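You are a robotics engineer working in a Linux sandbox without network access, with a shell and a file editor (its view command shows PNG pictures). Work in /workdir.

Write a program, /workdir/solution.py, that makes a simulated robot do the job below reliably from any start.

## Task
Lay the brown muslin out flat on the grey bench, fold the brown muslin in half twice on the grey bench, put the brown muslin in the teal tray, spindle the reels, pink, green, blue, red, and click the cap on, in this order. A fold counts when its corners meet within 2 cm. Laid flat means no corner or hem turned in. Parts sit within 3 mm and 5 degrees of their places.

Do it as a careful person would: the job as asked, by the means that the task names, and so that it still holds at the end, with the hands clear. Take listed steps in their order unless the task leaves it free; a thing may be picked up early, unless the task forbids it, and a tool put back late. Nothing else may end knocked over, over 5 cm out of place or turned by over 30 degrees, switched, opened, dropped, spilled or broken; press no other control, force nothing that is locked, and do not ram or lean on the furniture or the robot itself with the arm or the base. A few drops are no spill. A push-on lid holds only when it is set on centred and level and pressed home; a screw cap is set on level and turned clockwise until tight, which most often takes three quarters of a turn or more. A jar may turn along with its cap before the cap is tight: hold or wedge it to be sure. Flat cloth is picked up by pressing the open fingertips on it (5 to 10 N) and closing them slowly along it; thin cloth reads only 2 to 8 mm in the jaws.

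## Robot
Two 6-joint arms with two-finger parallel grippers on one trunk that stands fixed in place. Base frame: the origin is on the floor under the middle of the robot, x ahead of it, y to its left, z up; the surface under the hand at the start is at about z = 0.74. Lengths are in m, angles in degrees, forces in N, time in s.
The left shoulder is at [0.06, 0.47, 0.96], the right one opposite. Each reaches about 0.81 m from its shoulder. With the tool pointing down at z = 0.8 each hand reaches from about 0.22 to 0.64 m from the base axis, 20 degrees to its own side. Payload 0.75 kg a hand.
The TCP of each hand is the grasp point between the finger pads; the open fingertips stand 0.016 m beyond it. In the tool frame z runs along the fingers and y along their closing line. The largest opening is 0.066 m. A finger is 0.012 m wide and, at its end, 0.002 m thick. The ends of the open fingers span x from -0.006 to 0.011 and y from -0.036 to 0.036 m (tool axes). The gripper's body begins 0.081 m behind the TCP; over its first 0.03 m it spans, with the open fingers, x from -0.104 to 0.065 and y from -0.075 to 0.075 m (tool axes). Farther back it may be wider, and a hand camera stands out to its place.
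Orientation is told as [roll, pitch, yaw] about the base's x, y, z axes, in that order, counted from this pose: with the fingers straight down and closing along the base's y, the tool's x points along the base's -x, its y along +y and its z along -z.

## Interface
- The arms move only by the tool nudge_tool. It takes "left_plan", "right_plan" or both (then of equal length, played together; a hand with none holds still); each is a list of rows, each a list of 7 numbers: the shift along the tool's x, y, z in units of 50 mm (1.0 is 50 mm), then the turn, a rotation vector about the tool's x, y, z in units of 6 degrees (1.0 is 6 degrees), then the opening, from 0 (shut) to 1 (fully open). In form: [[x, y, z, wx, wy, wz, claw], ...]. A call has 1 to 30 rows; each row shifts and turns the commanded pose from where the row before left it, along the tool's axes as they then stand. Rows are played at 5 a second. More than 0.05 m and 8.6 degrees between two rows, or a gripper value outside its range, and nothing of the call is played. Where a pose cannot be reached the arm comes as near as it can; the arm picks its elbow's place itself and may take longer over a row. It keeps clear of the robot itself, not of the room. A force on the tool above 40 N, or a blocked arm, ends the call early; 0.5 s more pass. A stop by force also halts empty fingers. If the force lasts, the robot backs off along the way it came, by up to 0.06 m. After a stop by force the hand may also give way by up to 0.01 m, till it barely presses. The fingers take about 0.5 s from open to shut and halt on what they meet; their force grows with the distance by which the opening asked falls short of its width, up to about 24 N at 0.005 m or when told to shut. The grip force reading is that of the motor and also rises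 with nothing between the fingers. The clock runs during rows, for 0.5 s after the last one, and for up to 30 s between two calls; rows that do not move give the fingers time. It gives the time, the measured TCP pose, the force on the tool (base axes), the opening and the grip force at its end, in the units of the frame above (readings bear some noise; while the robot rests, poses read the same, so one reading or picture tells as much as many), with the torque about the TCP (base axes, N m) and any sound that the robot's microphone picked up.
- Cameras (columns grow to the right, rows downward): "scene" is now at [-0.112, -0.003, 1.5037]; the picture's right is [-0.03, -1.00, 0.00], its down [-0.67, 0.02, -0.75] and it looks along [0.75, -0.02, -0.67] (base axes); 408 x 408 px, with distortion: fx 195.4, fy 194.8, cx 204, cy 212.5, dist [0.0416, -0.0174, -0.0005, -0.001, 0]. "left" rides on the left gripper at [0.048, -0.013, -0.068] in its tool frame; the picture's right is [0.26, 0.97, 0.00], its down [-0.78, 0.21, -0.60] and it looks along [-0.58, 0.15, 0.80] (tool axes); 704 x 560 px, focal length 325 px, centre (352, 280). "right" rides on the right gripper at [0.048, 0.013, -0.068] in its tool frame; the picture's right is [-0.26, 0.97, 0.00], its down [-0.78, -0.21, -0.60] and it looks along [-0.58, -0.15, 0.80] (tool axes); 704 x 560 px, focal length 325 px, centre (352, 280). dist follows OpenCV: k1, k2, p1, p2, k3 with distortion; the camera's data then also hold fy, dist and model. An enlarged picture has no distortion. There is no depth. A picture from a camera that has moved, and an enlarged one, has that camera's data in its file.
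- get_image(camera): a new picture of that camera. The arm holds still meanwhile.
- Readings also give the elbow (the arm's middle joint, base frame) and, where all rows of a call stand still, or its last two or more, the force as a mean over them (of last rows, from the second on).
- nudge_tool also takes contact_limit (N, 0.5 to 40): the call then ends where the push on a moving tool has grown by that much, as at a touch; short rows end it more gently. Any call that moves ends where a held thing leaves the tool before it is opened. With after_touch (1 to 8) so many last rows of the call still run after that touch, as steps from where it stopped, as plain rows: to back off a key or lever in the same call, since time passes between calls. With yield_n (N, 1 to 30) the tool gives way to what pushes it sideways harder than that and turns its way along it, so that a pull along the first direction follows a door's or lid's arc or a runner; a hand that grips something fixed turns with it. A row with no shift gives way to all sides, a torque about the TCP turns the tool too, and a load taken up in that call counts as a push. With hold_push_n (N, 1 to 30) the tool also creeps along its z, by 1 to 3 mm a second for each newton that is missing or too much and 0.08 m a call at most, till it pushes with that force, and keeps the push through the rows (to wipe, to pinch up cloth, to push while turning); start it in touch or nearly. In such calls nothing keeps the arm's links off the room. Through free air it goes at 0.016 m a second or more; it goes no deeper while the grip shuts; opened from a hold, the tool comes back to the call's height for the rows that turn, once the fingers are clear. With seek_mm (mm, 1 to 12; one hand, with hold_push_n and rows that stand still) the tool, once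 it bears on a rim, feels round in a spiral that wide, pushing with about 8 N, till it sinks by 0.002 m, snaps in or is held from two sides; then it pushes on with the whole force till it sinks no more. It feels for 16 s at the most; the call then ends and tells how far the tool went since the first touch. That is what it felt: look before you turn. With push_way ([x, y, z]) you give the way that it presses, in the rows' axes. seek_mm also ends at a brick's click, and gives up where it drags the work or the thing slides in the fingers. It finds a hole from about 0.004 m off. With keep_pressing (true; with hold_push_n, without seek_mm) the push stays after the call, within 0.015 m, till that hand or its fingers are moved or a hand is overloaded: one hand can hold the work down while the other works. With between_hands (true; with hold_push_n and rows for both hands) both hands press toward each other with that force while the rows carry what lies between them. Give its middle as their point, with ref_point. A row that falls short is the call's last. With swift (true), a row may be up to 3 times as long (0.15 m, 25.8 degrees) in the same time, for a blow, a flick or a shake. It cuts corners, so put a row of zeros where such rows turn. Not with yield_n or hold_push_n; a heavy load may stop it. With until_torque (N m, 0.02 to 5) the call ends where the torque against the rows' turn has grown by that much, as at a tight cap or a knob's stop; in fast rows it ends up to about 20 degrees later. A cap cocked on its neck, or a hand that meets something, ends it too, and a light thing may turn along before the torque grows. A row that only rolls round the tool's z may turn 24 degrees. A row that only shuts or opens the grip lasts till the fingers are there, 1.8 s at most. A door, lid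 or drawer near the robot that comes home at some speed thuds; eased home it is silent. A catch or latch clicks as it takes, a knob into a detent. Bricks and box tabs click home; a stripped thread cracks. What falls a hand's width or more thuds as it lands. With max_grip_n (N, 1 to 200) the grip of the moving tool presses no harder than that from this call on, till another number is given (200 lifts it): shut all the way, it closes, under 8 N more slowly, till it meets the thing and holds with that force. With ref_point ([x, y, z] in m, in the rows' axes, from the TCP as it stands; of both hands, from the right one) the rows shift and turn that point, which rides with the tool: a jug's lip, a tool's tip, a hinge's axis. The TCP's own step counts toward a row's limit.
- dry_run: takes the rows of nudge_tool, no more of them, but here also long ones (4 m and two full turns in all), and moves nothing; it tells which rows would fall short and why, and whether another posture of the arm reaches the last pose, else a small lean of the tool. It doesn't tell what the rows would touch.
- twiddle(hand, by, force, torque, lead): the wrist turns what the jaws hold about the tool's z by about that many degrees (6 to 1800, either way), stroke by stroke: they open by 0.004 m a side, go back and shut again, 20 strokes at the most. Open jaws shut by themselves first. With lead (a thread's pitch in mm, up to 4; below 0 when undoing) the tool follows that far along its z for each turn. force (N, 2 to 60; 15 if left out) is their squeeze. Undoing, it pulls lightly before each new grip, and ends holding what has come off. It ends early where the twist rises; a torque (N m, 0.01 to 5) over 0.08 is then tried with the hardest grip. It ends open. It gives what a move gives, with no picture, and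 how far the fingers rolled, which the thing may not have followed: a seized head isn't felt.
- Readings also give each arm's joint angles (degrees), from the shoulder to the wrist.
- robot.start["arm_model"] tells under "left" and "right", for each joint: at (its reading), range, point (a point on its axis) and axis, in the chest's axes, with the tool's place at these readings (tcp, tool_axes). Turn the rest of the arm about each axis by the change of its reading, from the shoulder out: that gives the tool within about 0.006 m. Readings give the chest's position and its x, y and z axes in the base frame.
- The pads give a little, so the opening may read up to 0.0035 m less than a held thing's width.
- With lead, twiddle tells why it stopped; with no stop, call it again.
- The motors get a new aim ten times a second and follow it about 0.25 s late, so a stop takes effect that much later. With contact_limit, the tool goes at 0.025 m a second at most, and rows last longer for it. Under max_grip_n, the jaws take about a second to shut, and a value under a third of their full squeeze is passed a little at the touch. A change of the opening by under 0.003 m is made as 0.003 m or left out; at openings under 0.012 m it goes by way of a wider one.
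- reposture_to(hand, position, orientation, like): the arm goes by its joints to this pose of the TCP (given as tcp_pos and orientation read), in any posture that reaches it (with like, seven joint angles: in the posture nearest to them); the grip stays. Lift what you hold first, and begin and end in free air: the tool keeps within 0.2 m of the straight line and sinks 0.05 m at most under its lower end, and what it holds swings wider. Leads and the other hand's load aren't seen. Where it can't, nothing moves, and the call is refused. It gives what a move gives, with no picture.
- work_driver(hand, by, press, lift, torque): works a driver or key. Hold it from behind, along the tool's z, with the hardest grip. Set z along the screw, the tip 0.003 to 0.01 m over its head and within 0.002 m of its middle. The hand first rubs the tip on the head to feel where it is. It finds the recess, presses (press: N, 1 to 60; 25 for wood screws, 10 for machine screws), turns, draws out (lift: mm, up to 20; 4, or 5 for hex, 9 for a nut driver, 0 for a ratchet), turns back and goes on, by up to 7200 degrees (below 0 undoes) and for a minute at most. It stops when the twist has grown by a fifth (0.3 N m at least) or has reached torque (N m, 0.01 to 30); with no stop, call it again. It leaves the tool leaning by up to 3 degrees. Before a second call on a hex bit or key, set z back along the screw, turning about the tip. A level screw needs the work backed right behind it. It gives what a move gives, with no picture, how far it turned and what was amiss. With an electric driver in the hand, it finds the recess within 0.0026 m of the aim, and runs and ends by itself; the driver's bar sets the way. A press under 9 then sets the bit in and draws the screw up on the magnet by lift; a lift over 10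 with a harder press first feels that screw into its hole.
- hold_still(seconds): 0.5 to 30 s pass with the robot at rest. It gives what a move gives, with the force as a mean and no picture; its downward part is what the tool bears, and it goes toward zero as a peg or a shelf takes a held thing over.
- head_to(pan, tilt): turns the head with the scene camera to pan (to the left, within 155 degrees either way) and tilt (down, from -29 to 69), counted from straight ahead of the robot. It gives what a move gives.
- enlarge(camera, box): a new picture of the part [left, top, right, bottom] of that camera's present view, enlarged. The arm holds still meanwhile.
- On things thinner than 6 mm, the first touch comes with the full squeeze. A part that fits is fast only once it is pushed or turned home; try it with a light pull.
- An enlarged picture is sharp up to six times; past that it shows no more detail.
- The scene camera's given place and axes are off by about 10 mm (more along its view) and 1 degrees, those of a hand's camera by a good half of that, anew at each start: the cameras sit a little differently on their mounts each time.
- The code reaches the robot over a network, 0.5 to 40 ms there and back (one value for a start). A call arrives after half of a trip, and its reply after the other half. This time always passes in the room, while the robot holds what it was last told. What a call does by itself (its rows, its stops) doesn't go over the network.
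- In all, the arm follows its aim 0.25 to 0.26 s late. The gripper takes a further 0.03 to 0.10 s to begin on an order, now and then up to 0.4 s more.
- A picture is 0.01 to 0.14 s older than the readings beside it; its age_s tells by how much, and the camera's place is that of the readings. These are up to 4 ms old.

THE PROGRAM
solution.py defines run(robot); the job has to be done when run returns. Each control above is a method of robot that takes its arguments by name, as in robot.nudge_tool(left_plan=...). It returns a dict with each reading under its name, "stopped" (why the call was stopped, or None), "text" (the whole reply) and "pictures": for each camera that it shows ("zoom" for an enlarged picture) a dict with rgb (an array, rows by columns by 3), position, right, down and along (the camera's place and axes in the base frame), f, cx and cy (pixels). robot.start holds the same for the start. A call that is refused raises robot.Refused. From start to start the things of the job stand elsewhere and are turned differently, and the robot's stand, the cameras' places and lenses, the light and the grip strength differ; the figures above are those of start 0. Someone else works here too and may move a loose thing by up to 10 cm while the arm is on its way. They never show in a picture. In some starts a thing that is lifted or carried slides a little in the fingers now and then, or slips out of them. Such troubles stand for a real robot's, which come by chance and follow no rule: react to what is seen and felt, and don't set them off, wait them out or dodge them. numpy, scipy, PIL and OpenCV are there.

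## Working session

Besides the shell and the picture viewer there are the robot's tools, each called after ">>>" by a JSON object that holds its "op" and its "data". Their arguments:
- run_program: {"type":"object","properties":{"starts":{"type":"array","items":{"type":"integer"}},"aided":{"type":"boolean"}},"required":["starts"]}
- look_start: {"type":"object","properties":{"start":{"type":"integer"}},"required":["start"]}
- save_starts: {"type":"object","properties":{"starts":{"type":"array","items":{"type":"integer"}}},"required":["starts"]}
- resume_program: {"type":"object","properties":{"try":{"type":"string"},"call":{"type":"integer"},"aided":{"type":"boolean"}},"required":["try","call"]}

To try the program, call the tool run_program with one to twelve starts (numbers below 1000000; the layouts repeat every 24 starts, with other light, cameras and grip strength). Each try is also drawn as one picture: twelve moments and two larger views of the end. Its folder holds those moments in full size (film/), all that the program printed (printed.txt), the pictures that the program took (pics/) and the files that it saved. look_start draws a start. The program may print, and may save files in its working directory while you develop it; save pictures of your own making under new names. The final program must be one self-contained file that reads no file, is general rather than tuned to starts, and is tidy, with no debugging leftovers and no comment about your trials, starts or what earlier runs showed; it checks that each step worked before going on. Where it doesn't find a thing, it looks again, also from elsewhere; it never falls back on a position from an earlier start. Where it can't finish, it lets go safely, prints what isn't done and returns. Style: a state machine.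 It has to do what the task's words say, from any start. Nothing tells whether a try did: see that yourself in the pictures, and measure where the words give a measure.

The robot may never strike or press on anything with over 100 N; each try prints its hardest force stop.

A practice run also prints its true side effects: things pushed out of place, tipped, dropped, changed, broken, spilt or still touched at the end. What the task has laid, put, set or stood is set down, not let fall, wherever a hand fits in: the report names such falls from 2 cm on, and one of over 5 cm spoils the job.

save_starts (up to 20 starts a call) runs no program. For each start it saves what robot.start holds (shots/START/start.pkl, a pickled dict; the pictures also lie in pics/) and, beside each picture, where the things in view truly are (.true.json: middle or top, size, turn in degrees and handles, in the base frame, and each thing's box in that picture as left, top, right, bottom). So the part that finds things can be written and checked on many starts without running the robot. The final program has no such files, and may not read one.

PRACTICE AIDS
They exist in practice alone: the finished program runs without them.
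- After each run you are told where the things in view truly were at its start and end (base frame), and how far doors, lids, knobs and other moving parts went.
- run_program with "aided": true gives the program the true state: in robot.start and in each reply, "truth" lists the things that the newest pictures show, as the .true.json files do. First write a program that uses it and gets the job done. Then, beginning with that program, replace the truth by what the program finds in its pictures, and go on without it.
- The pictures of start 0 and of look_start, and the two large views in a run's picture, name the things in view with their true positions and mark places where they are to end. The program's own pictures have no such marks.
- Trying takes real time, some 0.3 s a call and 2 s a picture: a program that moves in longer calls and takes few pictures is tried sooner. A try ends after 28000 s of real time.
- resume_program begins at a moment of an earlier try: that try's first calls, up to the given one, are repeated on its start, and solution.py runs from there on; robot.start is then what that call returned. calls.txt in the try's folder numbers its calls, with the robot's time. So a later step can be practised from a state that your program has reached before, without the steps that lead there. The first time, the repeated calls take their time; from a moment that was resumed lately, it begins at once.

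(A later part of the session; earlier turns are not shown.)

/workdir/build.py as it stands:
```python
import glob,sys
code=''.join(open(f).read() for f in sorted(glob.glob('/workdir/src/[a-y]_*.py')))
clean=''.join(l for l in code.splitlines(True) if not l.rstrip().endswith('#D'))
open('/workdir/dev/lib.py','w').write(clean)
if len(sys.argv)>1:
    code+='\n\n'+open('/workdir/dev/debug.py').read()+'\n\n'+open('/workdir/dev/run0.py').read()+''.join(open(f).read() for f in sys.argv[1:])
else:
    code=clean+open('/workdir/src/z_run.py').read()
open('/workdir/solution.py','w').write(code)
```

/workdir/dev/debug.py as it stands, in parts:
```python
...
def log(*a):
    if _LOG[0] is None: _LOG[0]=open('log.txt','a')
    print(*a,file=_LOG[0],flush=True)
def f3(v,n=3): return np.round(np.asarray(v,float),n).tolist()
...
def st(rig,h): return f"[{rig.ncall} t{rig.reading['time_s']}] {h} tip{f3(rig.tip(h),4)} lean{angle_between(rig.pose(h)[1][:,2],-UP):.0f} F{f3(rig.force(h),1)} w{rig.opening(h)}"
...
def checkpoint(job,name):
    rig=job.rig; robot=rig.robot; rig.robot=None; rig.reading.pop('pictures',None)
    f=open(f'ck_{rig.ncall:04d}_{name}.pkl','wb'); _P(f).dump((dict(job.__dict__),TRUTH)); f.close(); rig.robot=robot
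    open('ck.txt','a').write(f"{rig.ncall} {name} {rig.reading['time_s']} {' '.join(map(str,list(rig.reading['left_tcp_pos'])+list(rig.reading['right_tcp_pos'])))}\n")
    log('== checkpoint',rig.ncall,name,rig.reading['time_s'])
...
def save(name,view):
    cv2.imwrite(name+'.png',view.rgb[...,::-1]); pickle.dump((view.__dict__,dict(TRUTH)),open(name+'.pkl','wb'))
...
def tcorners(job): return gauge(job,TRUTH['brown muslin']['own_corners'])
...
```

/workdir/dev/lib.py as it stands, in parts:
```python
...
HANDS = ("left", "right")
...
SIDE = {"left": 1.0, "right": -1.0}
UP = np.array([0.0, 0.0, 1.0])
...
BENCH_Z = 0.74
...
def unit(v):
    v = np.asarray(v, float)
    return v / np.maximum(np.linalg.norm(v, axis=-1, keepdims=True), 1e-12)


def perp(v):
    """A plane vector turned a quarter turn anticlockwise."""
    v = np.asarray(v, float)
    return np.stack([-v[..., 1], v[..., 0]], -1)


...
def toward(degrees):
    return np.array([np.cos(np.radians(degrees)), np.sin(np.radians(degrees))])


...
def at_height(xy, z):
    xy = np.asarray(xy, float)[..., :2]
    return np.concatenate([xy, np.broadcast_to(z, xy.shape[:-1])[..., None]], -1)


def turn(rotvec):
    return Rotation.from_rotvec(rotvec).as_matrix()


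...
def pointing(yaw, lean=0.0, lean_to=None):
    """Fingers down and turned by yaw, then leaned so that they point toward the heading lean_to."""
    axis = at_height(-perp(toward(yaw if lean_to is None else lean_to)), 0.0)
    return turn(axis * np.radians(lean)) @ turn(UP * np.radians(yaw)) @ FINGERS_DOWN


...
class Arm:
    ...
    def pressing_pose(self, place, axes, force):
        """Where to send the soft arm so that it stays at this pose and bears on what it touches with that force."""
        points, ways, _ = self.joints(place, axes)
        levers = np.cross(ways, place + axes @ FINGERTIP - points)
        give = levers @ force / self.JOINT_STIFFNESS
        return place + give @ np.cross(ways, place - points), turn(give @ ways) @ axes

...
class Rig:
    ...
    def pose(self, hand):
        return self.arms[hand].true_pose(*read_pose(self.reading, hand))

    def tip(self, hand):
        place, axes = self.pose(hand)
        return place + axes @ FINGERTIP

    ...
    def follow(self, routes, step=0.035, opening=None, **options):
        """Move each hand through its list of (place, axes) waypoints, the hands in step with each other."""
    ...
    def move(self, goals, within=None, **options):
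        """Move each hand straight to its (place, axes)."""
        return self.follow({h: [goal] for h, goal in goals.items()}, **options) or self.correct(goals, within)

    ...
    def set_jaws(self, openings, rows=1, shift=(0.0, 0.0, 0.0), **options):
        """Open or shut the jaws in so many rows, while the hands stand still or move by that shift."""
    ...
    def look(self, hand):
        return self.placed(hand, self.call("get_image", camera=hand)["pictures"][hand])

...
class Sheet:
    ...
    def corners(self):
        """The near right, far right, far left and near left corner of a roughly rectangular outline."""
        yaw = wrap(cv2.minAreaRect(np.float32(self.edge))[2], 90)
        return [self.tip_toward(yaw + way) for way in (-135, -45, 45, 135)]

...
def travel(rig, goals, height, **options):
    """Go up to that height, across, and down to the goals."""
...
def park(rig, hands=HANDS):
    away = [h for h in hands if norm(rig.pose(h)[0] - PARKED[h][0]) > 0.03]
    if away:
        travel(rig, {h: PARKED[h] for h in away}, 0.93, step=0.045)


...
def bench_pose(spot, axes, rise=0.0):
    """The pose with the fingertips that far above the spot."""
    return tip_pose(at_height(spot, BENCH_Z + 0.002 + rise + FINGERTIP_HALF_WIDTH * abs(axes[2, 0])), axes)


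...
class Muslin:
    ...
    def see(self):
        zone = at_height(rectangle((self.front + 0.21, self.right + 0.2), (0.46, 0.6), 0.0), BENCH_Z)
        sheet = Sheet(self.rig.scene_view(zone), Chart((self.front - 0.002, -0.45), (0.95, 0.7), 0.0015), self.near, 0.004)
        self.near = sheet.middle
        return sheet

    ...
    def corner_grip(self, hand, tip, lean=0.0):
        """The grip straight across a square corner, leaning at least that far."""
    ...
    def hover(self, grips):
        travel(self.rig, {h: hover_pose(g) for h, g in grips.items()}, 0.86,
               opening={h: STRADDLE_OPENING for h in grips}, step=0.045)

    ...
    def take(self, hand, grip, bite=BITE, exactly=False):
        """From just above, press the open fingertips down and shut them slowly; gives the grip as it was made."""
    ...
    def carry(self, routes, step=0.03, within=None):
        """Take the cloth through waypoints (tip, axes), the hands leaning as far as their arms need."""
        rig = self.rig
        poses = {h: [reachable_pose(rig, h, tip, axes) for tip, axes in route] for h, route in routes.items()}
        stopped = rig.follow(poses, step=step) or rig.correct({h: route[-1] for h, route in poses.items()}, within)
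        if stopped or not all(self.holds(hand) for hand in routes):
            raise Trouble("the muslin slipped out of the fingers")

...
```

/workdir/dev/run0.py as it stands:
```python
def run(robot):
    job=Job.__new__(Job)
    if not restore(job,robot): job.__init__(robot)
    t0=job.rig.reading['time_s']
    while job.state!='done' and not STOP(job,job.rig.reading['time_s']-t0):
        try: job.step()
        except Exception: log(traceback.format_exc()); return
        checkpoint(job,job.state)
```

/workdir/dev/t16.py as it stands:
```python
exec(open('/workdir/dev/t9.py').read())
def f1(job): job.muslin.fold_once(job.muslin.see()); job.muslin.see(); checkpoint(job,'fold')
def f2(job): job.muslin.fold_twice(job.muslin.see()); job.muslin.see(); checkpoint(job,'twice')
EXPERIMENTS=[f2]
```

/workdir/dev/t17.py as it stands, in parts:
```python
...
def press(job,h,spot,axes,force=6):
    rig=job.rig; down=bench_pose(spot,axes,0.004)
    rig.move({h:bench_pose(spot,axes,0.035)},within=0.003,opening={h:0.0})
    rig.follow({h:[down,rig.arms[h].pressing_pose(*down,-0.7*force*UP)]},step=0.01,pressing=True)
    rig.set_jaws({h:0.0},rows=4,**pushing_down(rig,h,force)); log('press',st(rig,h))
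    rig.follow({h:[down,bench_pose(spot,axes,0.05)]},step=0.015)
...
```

```bash
cd /workdir; ./show
```

```text
runs/052_start14/
12:38:24
restore /workdir/runs/051_start14/ck_0229_spread.pkl 0.0002
experiment 0
     true [[0.294, 0.19, 0.916], [0.292, 0.186, 0.916], [0.392, 0.044, 0.741], [0.394, 0.056, 0.741]] open 0.28 top 0.939
Tip(index=0, point=array([0.39363907, 0.0465    ]), inward=array([0.270844  , 0.96262325]), angle=82.10562947267852, crooked=np.float64(0.003014048002029617), blunt=np.float64(0.0044974113192867505), corner=arr
way 115.60554700264125
     true [[0.373, 0.084, 0.822], [0.371, 0.08, 0.821], [0.387, 0.053, 0.741], [0.39, 0.064, 0.741]] open 0.25 top 0.848
     true [[0.398, 0.048, 0.757], [0.396, 0.044, 0.756], [0.386, 0.053, 0.741], [0.39, 0.064, 0.741]] open 0.24 top 0.784
[0.401, 0.052] [239 t340.0] right tip[0.3991, 0.0519, 0.7603] lean31 F[2.8, 2.2, 0.9] w0.0015 [239 t340.0] left tip[0.5346, 0.1147, 0.7593] lean0 F[-10.3, 3.2, 0.7] w0.0018
     true [[0.409, 0.043, 0.747], [0.399, 0.036, 0.752], [0.386, 0.053, 0.741], [0.39, 0.064, 0.741]] open 0.26 top 0.77
== checkpoint 243 twice 347.0
press [249 t356.2] left tip[0.4032, 0.0461, 0.7432] lean0 F[-1.2, 2.2, 7.1] w0.0
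     true [[0.408, 0.043, 0.744], [0.399, 0.036, 0.751], [0.386, 0.053, 0.741], [0.39, 0.064, 0.741]] open 0.27 top 0.77
== checkpoint 253 spread 361.4
```

View /workdir/view/a.png

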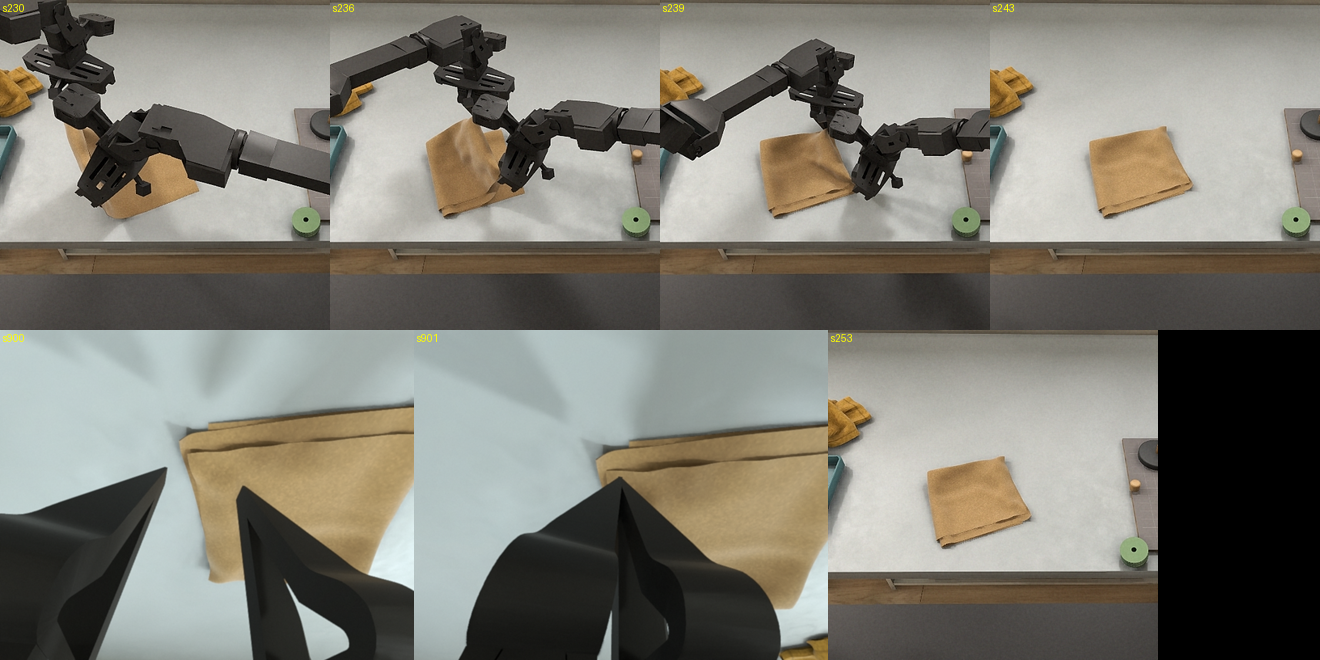

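```bash
cd /workdir; cat > dev/t18.py <<'E'
exec(open('/workdir/dev/t16.py').read())
def drag(route,step=0.03):
  def go(job):
    m,rig=job.muslin,job.rig; span=0.316
    at=lambda h,d,up:(np.array([0.265+d,0.17+SIDE[h]*span/2,BENCH_Z+up]),pointing(-SIDE[h]*45))
    m.carry({h:[at(h,0.17,0.27),at(h,0.05,0.36),at(h,0,0.37)] for h in HANDS},0.04,0.005)
    for part in route:
        m.carry({h:[at(h,*p) for p in part] for h in HANDS},step); m.see()
  return go
EXPERIMENTS=[drag([[(0,0.335),(0.03,0.31),(0.2,0.305)],[(0.26,0.25),(0.31,0.18)]]),
 drag([[(0,0.335),(0.05,0.28),(0.25,0.265)],[(0.31,0.18)]]),
 drag([[(0,0.35),(0.12,0.325),(0.2,0.29)],[(0.26,0.25),(0.31,0.18)]],0.049)]
E
python build.py dev/t18.py; rm -f dev/exp/*
```

```text
(no output)
```

>>> {"op": "resume_program", "data": {"try": "050_start14", "call": 187, "aided": true}}

```text
start 14: the program ran to its end; ended at 287 s after 6 calls; force stops 0; side effects: ck tray was pushed out of place; ck muslin is still touched; picture: runs/053_start14/film.png
truly, at the start (base frame, m): brown muslin middle [0.536, 0.073, 0.763], its own corners [[0.502, 0.062, 0.741], [0.557, -0.037, 0.756], [0.5, 0.121, 0.789], [0.489, 0.205, 0.746]], 18% lying open; grey bench top [0.68, 0.035, 0.74], turned -90.0 degrees; tray top [0.434, 0.324, 0.745], turned -90.0 degrees; pink lace reel middle [0.422, -0.282, 0.76], turned -176.0 degrees; green lace reel middle [0.311, -0.159, 0.756], turned -144.0 degrees; blue lace reel middle [0.392, -0.385, 0.756], turned -86.0 degrees; red lace reel middle [0.314, -0.298, 0.758], turned -81.0 degrees; wooden end cap middle [0.47, -0.183, 0.757], turned -60.0 degrees; small project board middle [0.47, -0.27, 0.744], turned -90.0 degrees; reel spindle middle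 [0.56, -0.245, 0.805], turned -90.0 degrees; teal tray middle [0.434, 0.324, 0.755], turned -90.0 degrees
truly, at the end (base frame, m): brown muslin middle [0.571, 0.16, 0.806], its own corners [[0.56, -0.001, 0.902], [0.535, 0.002, 0.741], [0.435, 0.314, 0.742], [0.567, 0.338, 0.928]], 40% lying open; tray top [0.418, 0.573, 0.745], turned -89.0 degrees; pink lace reel middle [0.422, -0.282, 0.76], turned -176.0 degrees; green lace reel middle [0.311, -0.159, 0.756], turned -144.0 degrees; blue lace reel middle [0.392, -0.385, 0.756], turned -86.0 degrees; red lace reel middle [0.314, -0.298, 0.758], turned -81.0 degrees; wooden end cap middle [0.47, -0.183, 0.757], turned -60.0 degrees; yellow t-shirt middle [0.643, 0.549, 0.772], its own corners (two of the hem, then the upper outer ends) [[0.564, 0.545, 0.741], [0.636, 0.553, 0.741], [0.692, 0.451, 0.741], [0.588, 0.626, 0.741]], the middle of its top edge [0.727, 0.527, 0.745], 20% lying open; reel spindle middle [0.56, -0.245, 0.805], turned -90.0 degrees; small project board middle [0.47, -0.27, 0.744], turned -90.0 degrees; teal tray middle [0.418, 0.573, 0.755], turned -89.0 degrees
```

>>> {"op": "resume_program", "data": {"try": "050_start14", "call": 187, "aided": true}}

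```text
start 14: the program ran to its end; ended at 287 s after 6 calls; force stops 0; side effects: ck tray was pushed out of place; ck muslin is still touched; picture: runs/054_start14/film.png
truly, at the start (base frame, m): brown muslin middle [0.536, 0.073, 0.763], its own corners [[0.502, 0.062, 0.741], [0.557, -0.037, 0.756], [0.5, 0.121, 0.789], [0.489, 0.205, 0.746]], 18% lying open; grey bench top [0.68, 0.035, 0.74], turned -90.0 degrees; tray top [0.434, 0.324, 0.745], turned -90.0 degrees; pink lace reel middle [0.422, -0.282, 0.76], turned -176.0 degrees; green lace reel middle [0.311, -0.159, 0.756], turned -144.0 degrees; blue lace reel middle [0.392, -0.385, 0.756], turned -86.0 degrees; red lace reel middle [0.314, -0.298, 0.758], turned -81.0 degrees; wooden end cap middle [0.47, -0.183, 0.757], turned -60.0 degrees; small project board middle [0.47, -0.27, 0.744], turned -90.0 degrees; reel spindle middle [0.56, -0.245, 0.805], turned -90.0 degrees; teal tray middle [0.434, 0.324, 0.755], turned -90.0 degrees
truly, at the end (base frame, m): brown muslin middle [0.558, 0.157, 0.808], its own corners [[0.565, 0.001, 0.908], [0.484, -0.004, 0.741], [0.425, 0.317, 0.743], [0.567, 0.339, 0.929]], 49% lying open; tray top [0.418, 0.573, 0.745], turned -89.0 degrees; pink lace reel middle [0.422, -0.282, 0.76], turned -176.0 degrees; green lace reel middle [0.311, -0.159, 0.756], turned -144.0 degrees; blue lace reel middle [0.392, -0.385, 0.756], turned -86.0 degrees; red lace reel middle [0.314, -0.298, 0.758], turned -81.0 degrees; wooden end cap middle [0.47, -0.183, 0.757], turned -60.0 degrees; yellow t-shirt middle [0.643, 0.549, 0.772], its own corners (two of the hem, then the upper outer ends) [[0.564, 0.545, 0.741], [0.636, 0.553, 0.741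], [0.692, 0.451, 0.741], [0.588, 0.626, 0.741]], the middle of its top edge [0.727, 0.527, 0.745], 20% lying open; reel spindle middle [0.56, -0.245, 0.805], turned -90.0 degrees; teal tray middle [0.418, 0.573, 0.755], turned -89.0 degrees; small project board middle [0.47, -0.27, 0.744], turned -90.0 degrees
```

>>> {"op": "resume_program", "data": {"try": "050_start14", "call": 187, "aided": true}}

```text
start 14: the program ran to its end; ended at 286 s after 6 calls; force stops 0; side effects: ck tray was pushed out of place; ck muslin is still touched; picture: runs/055_start14/film.png
truly, at the start (base frame, m): brown muslin middle [0.536, 0.073, 0.763], its own corners [[0.502, 0.062, 0.741], [0.557, -0.037, 0.756], [0.5, 0.121, 0.789], [0.489, 0.205, 0.746]], 18% lying open; grey bench top [0.68, 0.035, 0.74], turned -90.0 degrees; tray top [0.434, 0.324, 0.745], turned -90.0 degrees; pink lace reel middle [0.422, -0.282, 0.76], turned -176.0 degrees; green lace reel middle [0.311, -0.159, 0.756], turned -144.0 degrees; blue lace reel middle [0.392, -0.385, 0.756], turned -86.0 degrees; red lace reel middle [0.314, -0.298, 0.758], turned -81.0 degrees; wooden end cap middle [0.47, -0.183, 0.757], turned -60.0 degrees; small project board middle [0.47, -0.27, 0.744], turned -90.0 degrees; reel spindle middle [0.56, -0.245, 0.805], turned -90.0 degrees; teal tray middle [0.434, 0.324, 0.755], turned -90.0 degrees
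truly, at the end (base frame, m): brown muslin middle [0.561, 0.159, 0.808], its own corners [[0.567, 0.0, 0.906], [0.509, 0.005, 0.741], [0.418, 0.315, 0.742], [0.568, 0.338, 0.929]], 47% lying open; tray top [0.418, 0.573, 0.745], turned -89.0 degrees; pink lace reel middle [0.422, -0.282, 0.76], turned -176.0 degrees; green lace reel middle [0.311, -0.159, 0.756], turned -144.0 degrees; blue lace reel middle [0.392, -0.385, 0.756], turned -86.0 degrees; red lace reel middle [0.314, -0.298, 0.758], turned -81.0 degrees; wooden end cap middle [0.47, -0.183, 0.757], turned -60.0 degrees; yellow t-shirt middle [0.643, 0.549, 0.772], its own corners (two of the hem, then the upper outer ends) [[0.564, 0.545, 0.741], [0.636, 0.553, 0.741], [0.692, 0.451, 0.741], [0.588, 0.626, 0.741]], the middle of its top edge [0.727, 0.527, 0.745], 20% lying open; reel spindle middle [0.56, -0.245, 0.805], turned -90.0 degrees; teal tray middle [0.418, 0.573, 0.755], turned -89.0 degrees; small project board middle [0.47, -0.27, 0.744], turned -90.0 degrees
```

```bash
cd /workdir; grep -h true runs/05[345]*/log.txt; ./m 3 400 runs/05[345]*/s[0-9]*.png
```

```text
     true [[0.449, -0.002, 1.044], [0.535, 0.009, 0.781], [0.43, 0.314, 0.741], [0.455, 0.338, 1.057]] open 0.14 top 1.069
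     true [[0.561, 0.0, 0.902], [0.536, 0.003, 0.741], [0.436, 0.315, 0.742], [0.568, 0.339, 0.928]] open 0.4 top 0.935
     true [[0.498, -0.001, 1.0], [0.485, -0.005, 0.741], [0.425, 0.319, 0.744], [0.505, 0.337, 1.017]] open 0.3 top 1.027
     true [[0.566, 0.002, 0.908], [0.485, -0.003, 0.741], [0.426, 0.318, 0.743], [0.568, 0.34, 0.929]] open 0.49 top 0.936
     true [[0.445, -0.003, 1.031], [0.508, -0.007, 0.76], [0.41, 0.315, 0.741], [0.454, 0.338, 1.041]] open 0.17 top 1.054
     true [[0.568, 0.001, 0.906], [0.51, 0.006, 0.741], [0.419, 0.316, 0.742], [0.569, 0.339, 0.929]] open 0.47 top 0.936
```

View /workdir/view/a.png

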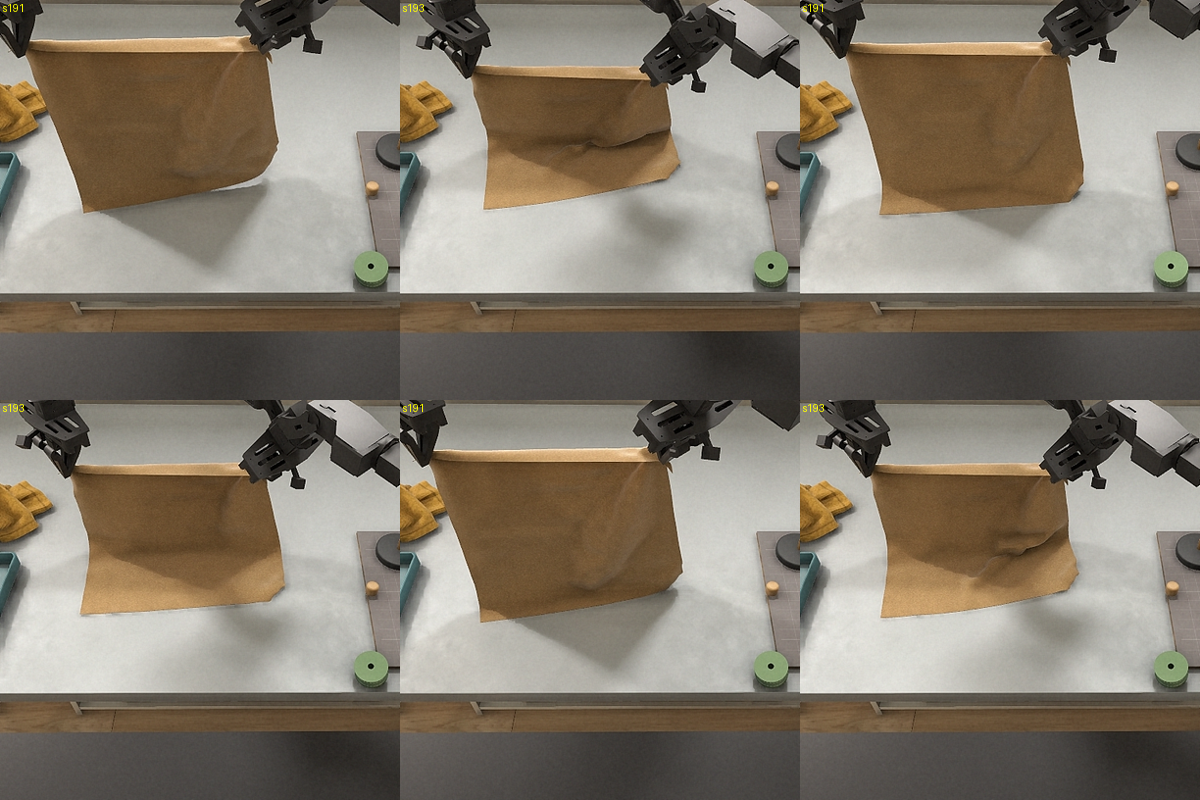

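```bash
cd /workdir; cat > dev/t19.py <<'E'
exec(open('/workdir/dev/t16.py').read())
def lifted(job):
    m,rig=job.muslin,job.rig; nr,fr,fl,nl=m.see().corners()
    grips={'left':m.corner_grip('left',nl),'right':m.corner_grip('right',nr)}; m.hover(grips)
    grips={h:m.take(h,g,0.018,True) for h,g in grips.items()}
    m.carry({h:[(np.array([0.275,0.14+SIDE[h]*0.16,BENCH_Z+up]),pointing(-SIDE[h]*45)) for up in (0.08,0.2)] for h in HANDS},0.025,0.004)
    m.see(); checkpoint(job,'lifted')
def flip(yaw,low,spring,sweep=0.0,back=0,span=0.322):
  def go(job):
    m,rig=job.muslin,job.rig; sh=m.see(); T=tcorners(rig); T=T[np.argsort(T[:,2])[:2]]; r,l=T[np.argsort(T[:,1])][:,:2]
    across=unit(l-r); way=-perp(across); c=(r+l)/2-spring*way; goal={h:c+SIDE[h]*span/2*across for h in HANDS}; here={h:rig.tip(h)[:2] for h in HANDS}
    ax=lambda h,t:turn(np.radians([0,back*min(1,1.5*t),0]))@pointing(-SIDE[h]*(45+(yaw-45)*min(1,2*t)))
    m.carry({h:[(at_height(here[h]+t*(goal[h]-here[h]),BENCH_Z+low+up),ax(h,t)) for t,up in ((0.2,0.13),(0.45,0.07),(0.7,0.025),(0.88,0.007),(1,0))] for h in HANDS},0.018,0.003)
    m.see(); log(st(rig,'left'),st(rig,'right'))
    rig.set_jaws({h:0.04 for h in HANDS},rows=2)
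    if sweep: rig.move({h:(rig.pose(h)[0]+at_height(sweep*(way+SIDE[h]*across)*0.707,0.0),rig.pose(h)[1]) for h in HANDS},step=0.012)
    rig.follow({h:[(rig.pose(h)[0]+0.06*UP,rig.pose(h)[1])] for h in HANDS},step=0.02); park(rig); m.see()
    T=tcorners(rig); log('RESULT',yaw,low,spring,sweep,back,f3((T[0]-T[1])*1000,0),f3((T[3]-T[2])*1000,0))
  return go
EXPERIMENTS=[lambda job:(lifted(job),flip(45,0.02,0.058)(job)),flip(90,0.02,0.05),flip(45,0.015,0.058,0.04),flip(10,0.025,0.06),flip(120,0.02,0.04)]
E
python build.py dev/t19.py; rm -f dev/exp/*
```

```text
(no output)
```

>>> {"op": "resume_program", "data": {"try": "014_start14", "call": 136, "aided": true}}

```text
start 14: the program ran to its end; ended at 260 s after 31 calls; force stops 0; side effects: ck tray was pushed out of place; picture: runs/056_start14/film.png
truly, at the start (base frame, m): brown muslin middle [0.536, 0.073, 0.763], its own corners [[0.502, 0.062, 0.741], [0.557, -0.037, 0.756], [0.5, 0.121, 0.789], [0.489, 0.205, 0.746]], 18% lying open; grey bench top [0.68, 0.035, 0.74], turned -90.0 degrees; tray top [0.434, 0.324, 0.745], turned -90.0 degrees; pink lace reel middle [0.422, -0.282, 0.76], turned -176.0 degrees; green lace reel middle [0.311, -0.159, 0.756], turned -144.0 degrees; blue lace reel middle [0.392, -0.385, 0.756], turned -86.0 degrees; red lace reel middle [0.314, -0.298, 0.758], turned -81.0 degrees; wooden end cap middle [0.47, -0.183, 0.757], turned -60.0 degrees; small project board middle [0.47, -0.27, 0.744], turned -90.0 degrees; reel spindle middle [0.56, -0.245, 0.805], turned -90.0 degrees; teal tray middle [0.434, 0.324, 0.755], turned -90.0 degrees
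truly, at the end (base frame, m): brown muslin middle [0.393, 0.146, 0.742], its own corners [[0.483, -0.015, 0.766], [0.491, -0.025, 0.741], [0.466, 0.328, 0.741], [0.468, 0.324, 0.75]], 50% lying open; grey bench top [0.68, 0.035, 0.74], turned -90.0 degrees; tray top [0.418, 0.573, 0.745], turned -89.0 degrees; pink lace reel middle [0.422, -0.282, 0.76], turned -176.0 degrees; green lace reel middle [0.311, -0.159, 0.756], turned -144.0 degrees; blue lace reel middle [0.392, -0.385, 0.756], turned -86.0 degrees; red lace reel middle [0.314, -0.298, 0.758], turned -81.0 degrees; wooden end cap middle [0.47, -0.183, 0.757], turned -60.0 degrees; teal tray middle [0.418, 0.573, 0.755], turned -89.0 degrees; small project board middle [0.47, -0.27, 0.744], turned -90.0 degrees; reel spindle middle [0.56, -0.245, 0.805], turned -90.0 degrees; yellow t-shirt middle [0.643, 0.549, 0.772], its own corners (two of the hem, then the upper outer ends) [[0.564, 0.545, 0.741], [0.636, 0.553, 0.741], [0.692, 0.451, 0.741], [0.588, 0.626, 0.741]], the middle of its top edge [0.727, 0.527, 0.745], 20% lying open
```

```bash
cd /workdir; ./show
```

```text
runs/056_start14/
12:46:17
restore /workdir/runs/015_start14/ck_0136_end.pkl 0.0002
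experiment 0
     true [[0.302, -0.092, 0.741], [0.651, -0.092, 0.741], [0.637, 0.265, 0.741], [0.292, 0.254, 0.752]] open 0.96 top 0.752
  pressed True [0.306, 0.239] yaw -45 [143 t230.0] left tip[0.3041, 0.2389, 0.7429] lean0 F[1.8, -1.8, 4.6] w0.0539
  shut [145 t234.9] left tip[0.301, 0.243, 0.7545] lean1 F[0.7, -0.6, -2.5] w0.0014
  pressed True [0.306, -0.077] yaw 46 [152 t239.8] right tip[0.3056, -0.0761, 0.7428] lean0 F[-0.6, -1.8, 5.8] w0.0534
  shut [154 t245.3] right tip[0.3026, -0.0784, 0.747] lean1 F[-0.4, 2.1, -2.2] w0.0016
     true [[0.266, -0.027, 0.944], [0.492, -0.024, 0.742], [0.468, 0.329, 0.741], [0.267, 0.312, 0.948]] open 0.56 top 0.956
== checkpoint 159 lifted 249.4
     true [[0.266, -0.027, 0.944], [0.492, -0.024, 0.742], [0.468, 0.329, 0.741], [0.267, 0.312, 0.948]] open 0.56 top 0.956
     true [[0.426, -0.018, 0.765], [0.492, -0.024, 0.741], [0.467, 0.329, 0.741], [0.404, 0.32, 0.769]] open 0.5 top 0.777
[163 t254.0] left tip[0.412, 0.3087, 0.7618] lean0 F[-2.6, -1.2, 0.4] w0.0014 [163 t254.0] right tip[0.4335, -0.0102, 0.76] lean0 F[-3.4, -4.0, 1.1] w0.0016
     true [[0.484, -0.014, 0.766], [0.492, -0.024, 0.741], [0.467, 0.329, 0.741], [0.469, 0.325, 0.75]] open 0.5 top 0.766
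RESULT 45 0.02 0.058 0.0 0 [-8.0, 10.0, 25.0] [2.0, -4.0, 9.0]
== checkpoint 167 spread 260.0
```

```bash
cd /workdir; python - <<'E'
s=open('dev/t19.py').read()
s=s.replace("  return go\n","""    pr={'left':l-0.01*(way+across),'right':r-0.01*(way-across)}; ax={h:pointing(SIDE[h]*-45) for h in HANDS}
    travel(rig,{h:bench_pose(pr[h]-0.012*(way+SIDE[h]*across),ax[h],0.04) for h in HANDS},0.86,opening={h:0.0 for h in HANDS})
    down={h:bench_pose(pr[h],ax[h],0.002) for h in HANDS}
    rig.follow({h:[bench_pose(pr[h]-0.012*(way+SIDE[h]*across),ax[h],0.02),bench_pose(pr[h],ax[h],0.008),down[h],rig.arms[h].pressing_pose(*down[h],-4*UP)] for h in HANDS},step=0.01,pressing=True)
    log(st(rig,'left'),st(rig,'right'))
    rig.follow({h:[down[h],bench_pose(pr[h],ax[h],0.05)] for h in HANDS},step=0.015); park(rig); m.see()
    T=tcorners(rig); log('RESULT pressed',f3((T[0]-T[1])*1000,0),f3((T[3]-T[2])*1000,0))
  return go
""").replace("lambda job:(lifted(job),flip(45,0.02,0.058)(job)),","")
open('dev/t19.py','w').write(s)
E
python build.py dev/t19.py; rm -f dev/exp/*
```

```text
(no output)
```

>>> {"op": "resume_program", "data": {"try": "056_start14", "call": 159, "aided": true}}

```text
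start 14: the program ran to its end; ended at 268 s after 11 calls; force stops 0; side effects: ck tray was pushed out of place; picture: runs/057_start14/film.png
truly, at the start (base frame, m): brown muslin middle [0.536, 0.073, 0.763], its own corners [[0.502, 0.062, 0.741], [0.557, -0.037, 0.756], [0.5, 0.121, 0.789], [0.489, 0.205, 0.746]], 18% lying open; grey bench top [0.68, 0.035, 0.74], turned -90.0 degrees; tray top [0.434, 0.324, 0.745], turned -90.0 degrees; pink lace reel middle [0.422, -0.282, 0.76], turned -176.0 degrees; green lace reel middle [0.311, -0.159, 0.756], turned -144.0 degrees; blue lace reel middle [0.392, -0.385, 0.756], turned -86.0 degrees; red lace reel middle [0.314, -0.298, 0.758], turned -81.0 degrees; wooden end cap middle [0.47, -0.183, 0.757], turned -60.0 degrees; small project board middle [0.47, -0.27, 0.744], turned -90.0 degrees; reel spindle middle [0.56, -0.245, 0.805], turned -90.0 degrees; teal tray middle [0.434, 0.324, 0.755], turned -90.0 degrees
truly, at the end (base frame, m): brown muslin middle [0.392, 0.148, 0.743], its own corners [[0.474, -0.014, 0.764], [0.491, -0.025, 0.742], [0.466, 0.328, 0.741], [0.464, 0.315, 0.761]], 50% lying open; grey bench top [0.68, 0.035, 0.74], turned -90.0 degrees; tray top [0.418, 0.573, 0.745], turned -89.0 degrees; pink lace reel middle [0.422, -0.282, 0.76], turned -176.0 degrees; green lace reel middle [0.311, -0.159, 0.756], turned -144.0 degrees; blue lace reel middle [0.392, -0.385, 0.756], turned -86.0 degrees; red lace reel middle [0.314, -0.298, 0.758], turned -81.0 degrees; wooden end cap middle [0.47, -0.183, 0.757], turned -60.0 degrees; reel spindle middle [0.56, -0.245, 0.805], turned -90.0 degrees; small project board middle [0.47, -0.27, 0.744], turned -90.0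 degrees; teal tray middle [0.418, 0.573, 0.755], turned -89.0 degrees; yellow t-shirt middle [0.643, 0.549, 0.772], its own corners (two of the hem, then the upper outer ends) [[0.564, 0.545, 0.741], [0.636, 0.553, 0.741], [0.692, 0.451, 0.741], [0.588, 0.626, 0.741]], the middle of its top edge [0.727, 0.527, 0.745], 20% lying open
```

>>> {"op": "resume_program", "data": {"try": "056_start14", "call": 159, "aided": true}}

```text
start 14: the program ran to its end; ended at 265 s after 10 calls; force stops 0; side effects: ck tray was pushed out of place; picture: runs/058_start14/film.png
truly, at the start (base frame, m): brown muslin middle [0.536, 0.073, 0.763], its own corners [[0.502, 0.062, 0.741], [0.557, -0.037, 0.756], [0.5, 0.121, 0.789], [0.489, 0.205, 0.746]], 18% lying open; grey bench top [0.68, 0.035, 0.74], turned -90.0 degrees; tray top [0.434, 0.324, 0.745], turned -90.0 degrees; pink lace reel middle [0.422, -0.282, 0.76], turned -176.0 degrees; green lace reel middle [0.311, -0.159, 0.756], turned -144.0 degrees; blue lace reel middle [0.392, -0.385, 0.756], turned -86.0 degrees; red lace reel middle [0.314, -0.298, 0.758], turned -81.0 degrees; wooden end cap middle [0.47, -0.183, 0.757], turned -60.0 degrees; small project board middle [0.47, -0.27, 0.744], turned -90.0 degrees; reel spindle middle [0.56, -0.245, 0.805], turned -90.0 degrees; teal tray middle [0.434, 0.324, 0.755], turned -90.0 degrees
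truly, at the end (base frame, m): brown muslin middle [0.394, 0.146, 0.743], its own corners [[0.487, -0.014, 0.765], [0.491, -0.025, 0.741], [0.466, 0.328, 0.741], [0.468, 0.321, 0.753]], 50% lying open; grey bench top [0.68, 0.035, 0.74], turned -90.0 degrees; tray top [0.418, 0.573, 0.745], turned -89.0 degrees; pink lace reel middle [0.422, -0.282, 0.76], turned -176.0 degrees; green lace reel middle [0.311, -0.159, 0.756], turned -144.0 degrees; blue lace reel middle [0.392, -0.385, 0.756], turned -86.0 degrees; red lace reel middle [0.314, -0.298, 0.758], turned -81.0 degrees; wooden end cap middle [0.47, -0.183, 0.757], turned -60.0 degrees; reel spindle middle [0.56, -0.245, 0.805], turned -90.0 degrees; small project board middle [0.47, -0.27, 0.744], turned -90.0 degrees; teal tray middle [0.418, 0.573, 0.755], turned -89.0 degrees; yellow t-shirt middle [0.643, 0.549, 0.772], its own corners (two of the hem, then the upper outer ends) [[0.564, 0.545, 0.741], [0.636, 0.553, 0.741], [0.692, 0.451, 0.741], [0.588, 0.626, 0.741]], the middle of its top edge [0.727, 0.527, 0.745], 20% lying open
```

>>> {"op": "resume_program", "data": {"try": "056_start14", "call": 159, "aided": true}}

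```text
start 14: the program ran to its end; ended at 266 s after 12 calls; force stops 0; side effects: ck tray was pushed out of place; picture: runs/059_start14/film.png
truly, at the start (base frame, m): brown muslin middle [0.536, 0.073, 0.763], its own corners [[0.502, 0.062, 0.741], [0.557, -0.037, 0.756], [0.5, 0.121, 0.789], [0.489, 0.205, 0.746]], 18% lying open; grey bench top [0.68, 0.035, 0.74], turned -90.0 degrees; tray top [0.434, 0.324, 0.745], turned -90.0 degrees; pink lace reel middle [0.422, -0.282, 0.76], turned -176.0 degrees; green lace reel middle [0.311, -0.159, 0.756], turned -144.0 degrees; blue lace reel middle [0.392, -0.385, 0.756], turned -86.0 degrees; red lace reel middle [0.314, -0.298, 0.758], turned -81.0 degrees; wooden end cap middle [0.47, -0.183, 0.757], turned -60.0 degrees; small project board middle [0.47, -0.27, 0.744], turned -90.0 degrees; reel spindle middle [0.56, -0.245, 0.805], turned -90.0 degrees; teal tray middle [0.434, 0.324, 0.755], turned -90.0 degrees
truly, at the end (base frame, m): brown muslin middle [0.397, 0.142, 0.743], its own corners [[0.453, -0.029, 0.769], [0.493, -0.026, 0.742], [0.465, 0.328, 0.741], [0.407, 0.306, 0.745]], 48% lying open; grey bench top [0.68, 0.035, 0.74], turned -90.0 degrees; tray top [0.418, 0.573, 0.745], turned -89.0 degrees; pink lace reel middle [0.422, -0.282, 0.76], turned -176.0 degrees; green lace reel middle [0.311, -0.159, 0.756], turned -144.0 degrees; blue lace reel middle [0.392, -0.385, 0.756], turned -86.0 degrees; red lace reel middle [0.314, -0.298, 0.758], turned -81.0 degrees; wooden end cap middle [0.47, -0.183, 0.757], turned -60.0 degrees; reel spindle middle [0.56, -0.245, 0.805], turned -90.0 degrees; small project board middle [0.47, -0.27, 0.744], turned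 -90.0 degrees; teal tray middle [0.418, 0.573, 0.755], turned -89.0 degrees; yellow t-shirt middle [0.643, 0.549, 0.772], its own corners (two of the hem, then the upper outer ends) [[0.564, 0.545, 0.741], [0.636, 0.553, 0.741], [0.692, 0.451, 0.741], [0.588, 0.626, 0.741]], the middle of its top edge [0.727, 0.527, 0.745], 20% lying open
```

>>> {"op": "resume_program", "data": {"try": "056_start14", "call": 159, "aided": true}}

```text
start 14: the program ran to its end; ended at 268 s after 10 calls; force stops 0; side effects: ck tray was pushed out of place; picture: runs/060_start14/film.png
truly, at the start (base frame, m): brown muslin middle [0.536, 0.073, 0.763], its own corners [[0.502, 0.062, 0.741], [0.557, -0.037, 0.756], [0.5, 0.121, 0.789], [0.489, 0.205, 0.746]], 18% lying open; grey bench top [0.68, 0.035, 0.74], turned -90.0 degrees; tray top [0.434, 0.324, 0.745], turned -90.0 degrees; pink lace reel middle [0.422, -0.282, 0.76], turned -176.0 degrees; green lace reel middle [0.311, -0.159, 0.756], turned -144.0 degrees; blue lace reel middle [0.392, -0.385, 0.756], turned -86.0 degrees; red lace reel middle [0.314, -0.298, 0.758], turned -81.0 degrees; wooden end cap middle [0.47, -0.183, 0.757], turned -60.0 degrees; small project board middle [0.47, -0.27, 0.744], turned -90.0 degrees; reel spindle middle [0.56, -0.245, 0.805], turned -90.0 degrees; teal tray middle [0.434, 0.324, 0.755], turned -90.0 degrees
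truly, at the end (base frame, m): brown muslin middle [0.396, 0.148, 0.744], its own corners [[0.473, -0.017, 0.759], [0.491, -0.025, 0.742], [0.467, 0.328, 0.741], [0.417, 0.289, 0.765]], 48% lying open; grey bench top [0.68, 0.035, 0.74], turned -90.0 degrees; tray top [0.418, 0.573, 0.745], turned -89.0 degrees; pink lace reel middle [0.422, -0.282, 0.76], turned -176.0 degrees; green lace reel middle [0.311, -0.159, 0.756], turned -144.0 degrees; blue lace reel middle [0.392, -0.385, 0.756], turned -86.0 degrees; red lace reel middle [0.314, -0.298, 0.758], turned -81.0 degrees; wooden end cap middle [0.47, -0.183, 0.757], turned -60.0 degrees; reel spindle middle [0.56, -0.245, 0.805], turned -90.0 degrees; small project board middle [0.47, -0.27, 0.744], turned -90.0 degrees; teal tray middle [0.418, 0.573, 0.755], turned -89.0 degrees; yellow t-shirt middle [0.643, 0.549, 0.772], its own corners (two of the hem, then the upper outer ends) [[0.564, 0.545, 0.741], [0.636, 0.553, 0.741], [0.692, 0.451, 0.741], [0.588, 0.626, 0.741]], the middle of its top edge [0.727, 0.527, 0.745], 20% lying open
```

```bash
cd /workdir; grep -hE "RESULT|Error|REACH|STOP" runs/05[789]*/log.txt runs/060*/log.txt; python - <<'E'
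import glob,cv2
fs=[]
for d in sorted(glob.glob('/workdir/runs/05[789]*')+glob.glob('/workdir/runs/060*')):
    for f in sorted(glob.glob(d+'/s[0-9]*.png'))[1:]:
        im=cv2.imread(f); h=im.shape[0]; o=f'/tmp/c{d[14:17]}{f[-8:]}'; cv2.imwrite(o,im[int(h*.36):int(h*.76),int(h*.05):int(h*.8)]); fs.append(o)
import os; os.system('/workdir/m 3 240 '+' '.join(fs))
E
```

```text
RESULT 90 0.02 0.05 0.0 0 [-17.0, 11.0, 22.0] [-2.0, -13.0, 20.0]
   REACH right -8.9 [0.471, -0.002, 0.814]
   REACH right -1.1 [0.472, -0.04, 0.829]
RESULT 45 0.015 0.058 0.04 0 [-4.0, 11.0, 24.0] [2.0, -7.0, 12.0]
   REACH right -8.9 [0.471, -0.002, 0.814]
RESULT 10 0.025 0.06 0.0 0 [-40.0, -3.0, 27.0] [-58.0, -22.0, 4.0]
   REACH right -8.9 [0.471, -0.002, 0.814]
RESULT 120 0.02 0.04 0.0 0 [-18.0, 8.0, 17.0] [-50.0, -39.0, 24.0]
   REACH right -8.9 [0.471, -0.002, 0.814]
```

View /workdir/view/a.png

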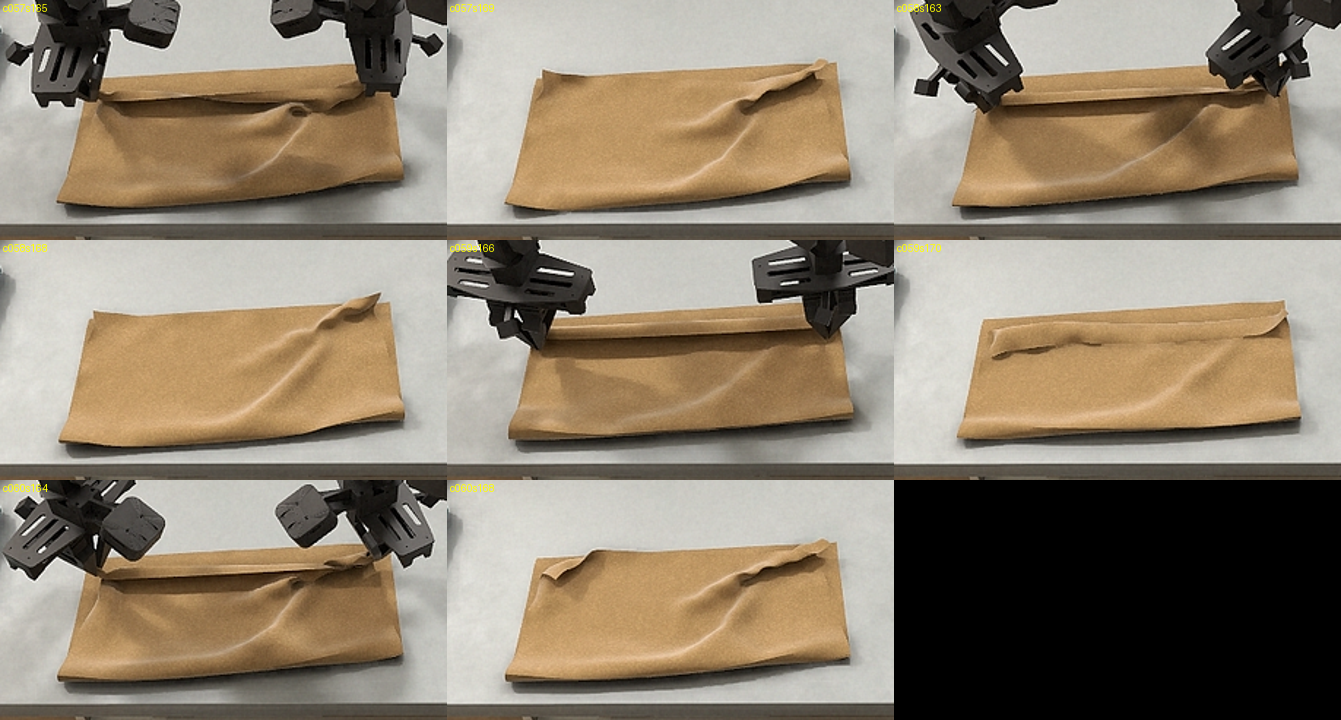

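```bash
cd /workdir; cat > dev/t20.py <<'E'
exec(open('/workdir/dev/t17.py').read())
def off(job,n):
    job.muslin.see(); T=tcorners(job.rig); log('RESULT',n,f3((T[0]-T[1])*1000,0),f3((T[3]-T[2])*1000,0)); return T
def iron(job):
    m,rig=job.muslin,job.rig; T=off(job,'before'); ax=pointing(45,20); inw=toward(135)
    travel(rig,{'right':bench_pose(T[0,:2],ax,0.06)},0.88,opening={'right':0.064}); save('s800',rig.look('right'))
    for k,d in enumerate((0.03,0.015,0.0)):
        press(job,'right',T[0,:2]+d*inw,ax,6); rig.set_jaws({'right':0.064}); save(f's80{k+1}',rig.look('right')); T=off(job,d)
    park(rig); m.see()
EXPERIMENTS=[iron]
E
python build.py dev/t20.py; rm -f dev/exp/*
```

```text
(no output)
```

>>> {"op": "resume_program", "data": {"try": "056_start14", "call": 167, "aided": true}}

```text
start 14: the program ran to its end; ended at 294 s after 33 calls; force stops 0; side effects: ck tray was pushed out of place; picture: runs/061_start14/film.png
truly, at the start (base frame, m): brown muslin middle [0.536, 0.073, 0.763], its own corners [[0.502, 0.062, 0.741], [0.557, -0.037, 0.756], [0.5, 0.121, 0.789], [0.489, 0.205, 0.746]], 18% lying open; grey bench top [0.68, 0.035, 0.74], turned -90.0 degrees; tray top [0.434, 0.324, 0.745], turned -90.0 degrees; pink lace reel middle [0.422, -0.282, 0.76], turned -176.0 degrees; green lace reel middle [0.311, -0.159, 0.756], turned -144.0 degrees; blue lace reel middle [0.392, -0.385, 0.756], turned -86.0 degrees; red lace reel middle [0.314, -0.298, 0.758], turned -81.0 degrees; wooden end cap middle [0.47, -0.183, 0.757], turned -60.0 degrees; small project board middle [0.47, -0.27, 0.744], turned -90.0 degrees; reel spindle middle [0.56, -0.245, 0.805], turned -90.0 degrees; teal tray middle [0.434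, 0.324, 0.755], turned -90.0 degrees
truly, at the end (base frame, m): brown muslin middle [0.393, 0.146, 0.742], its own corners [[0.493, -0.017, 0.752], [0.49, -0.027, 0.742], [0.466, 0.328, 0.741], [0.468, 0.324, 0.75]], 50% lying open; grey bench top [0.68, 0.035, 0.74], turned -90.0 degrees; tray top [0.418, 0.573, 0.745], turned -89.0 degrees; pink lace reel middle [0.422, -0.282, 0.76], turned -176.0 degrees; green lace reel middle [0.311, -0.159, 0.756], turned -144.0 degrees; blue lace reel middle [0.392, -0.385, 0.756], turned -86.0 degrees; red lace reel middle [0.314, -0.298, 0.758], turned -81.0 degrees; wooden end cap middle [0.47, -0.183, 0.757], turned -60.0 degrees; teal tray middle [0.418, 0.573, 0.755], turned -89.0 degrees; small project board middle [0.47, -0.27, 0.744], turned -90.0 degrees; reel spindle middle [0.56, -0.245, 0.805], turned -90.0 degrees; yellow t-shirt middle [0.643, 0.549, 0.772], its own corners (two of the hem, then the upper outer ends) [[0.564, 0.545, 0.741], [0.636, 0.553, 0.741], [0.692, 0.451, 0.741], [0.588, 0.626, 0.741]], the middle of its top edge [0.727, 0.527, 0.745], 20% lying open
```

```bash
cd /workdir; C=4 H=330 ./show 1 's8*' | grep -v true; ./m 4 330 runs/061*/s80*.png runs/056*/h*.png runs/056*/g*.png
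```

```text
runs/061_start14/
12:54:38
restore /workdir/runs/056_start14/ck_0167_spread.pkl 0.0004
experiment 0
RESULT before [-8.0, 10.0, 25.0] [2.0, -4.0, 9.0]
press [177 t271.2] right tip[0.4645, 0.0064, 0.7461] lean20 F[-1.2, -1.0, 3.5] w0.0
RESULT 0.03 [-4.0, 11.0, 21.0] [2.0, -4.0, 9.0]
press [187 t280.6] right tip[0.4776, -0.005, 0.7457] lean20 F[0.9, 1.7, 8.4] w0.0
RESULT 0.015 [2.0, 10.0, 11.0] [2.0, -4.0, 9.0]
press [194 t287.8] right tip[0.4956, -0.0126, 0.7468] lean21 F[-0.8, -1.5, 1.6] w0.0
RESULT 0.0 [3.0, 10.0, 10.0] [2.0, -4.0, 9.0]
== checkpoint 200 spread 294.0
```

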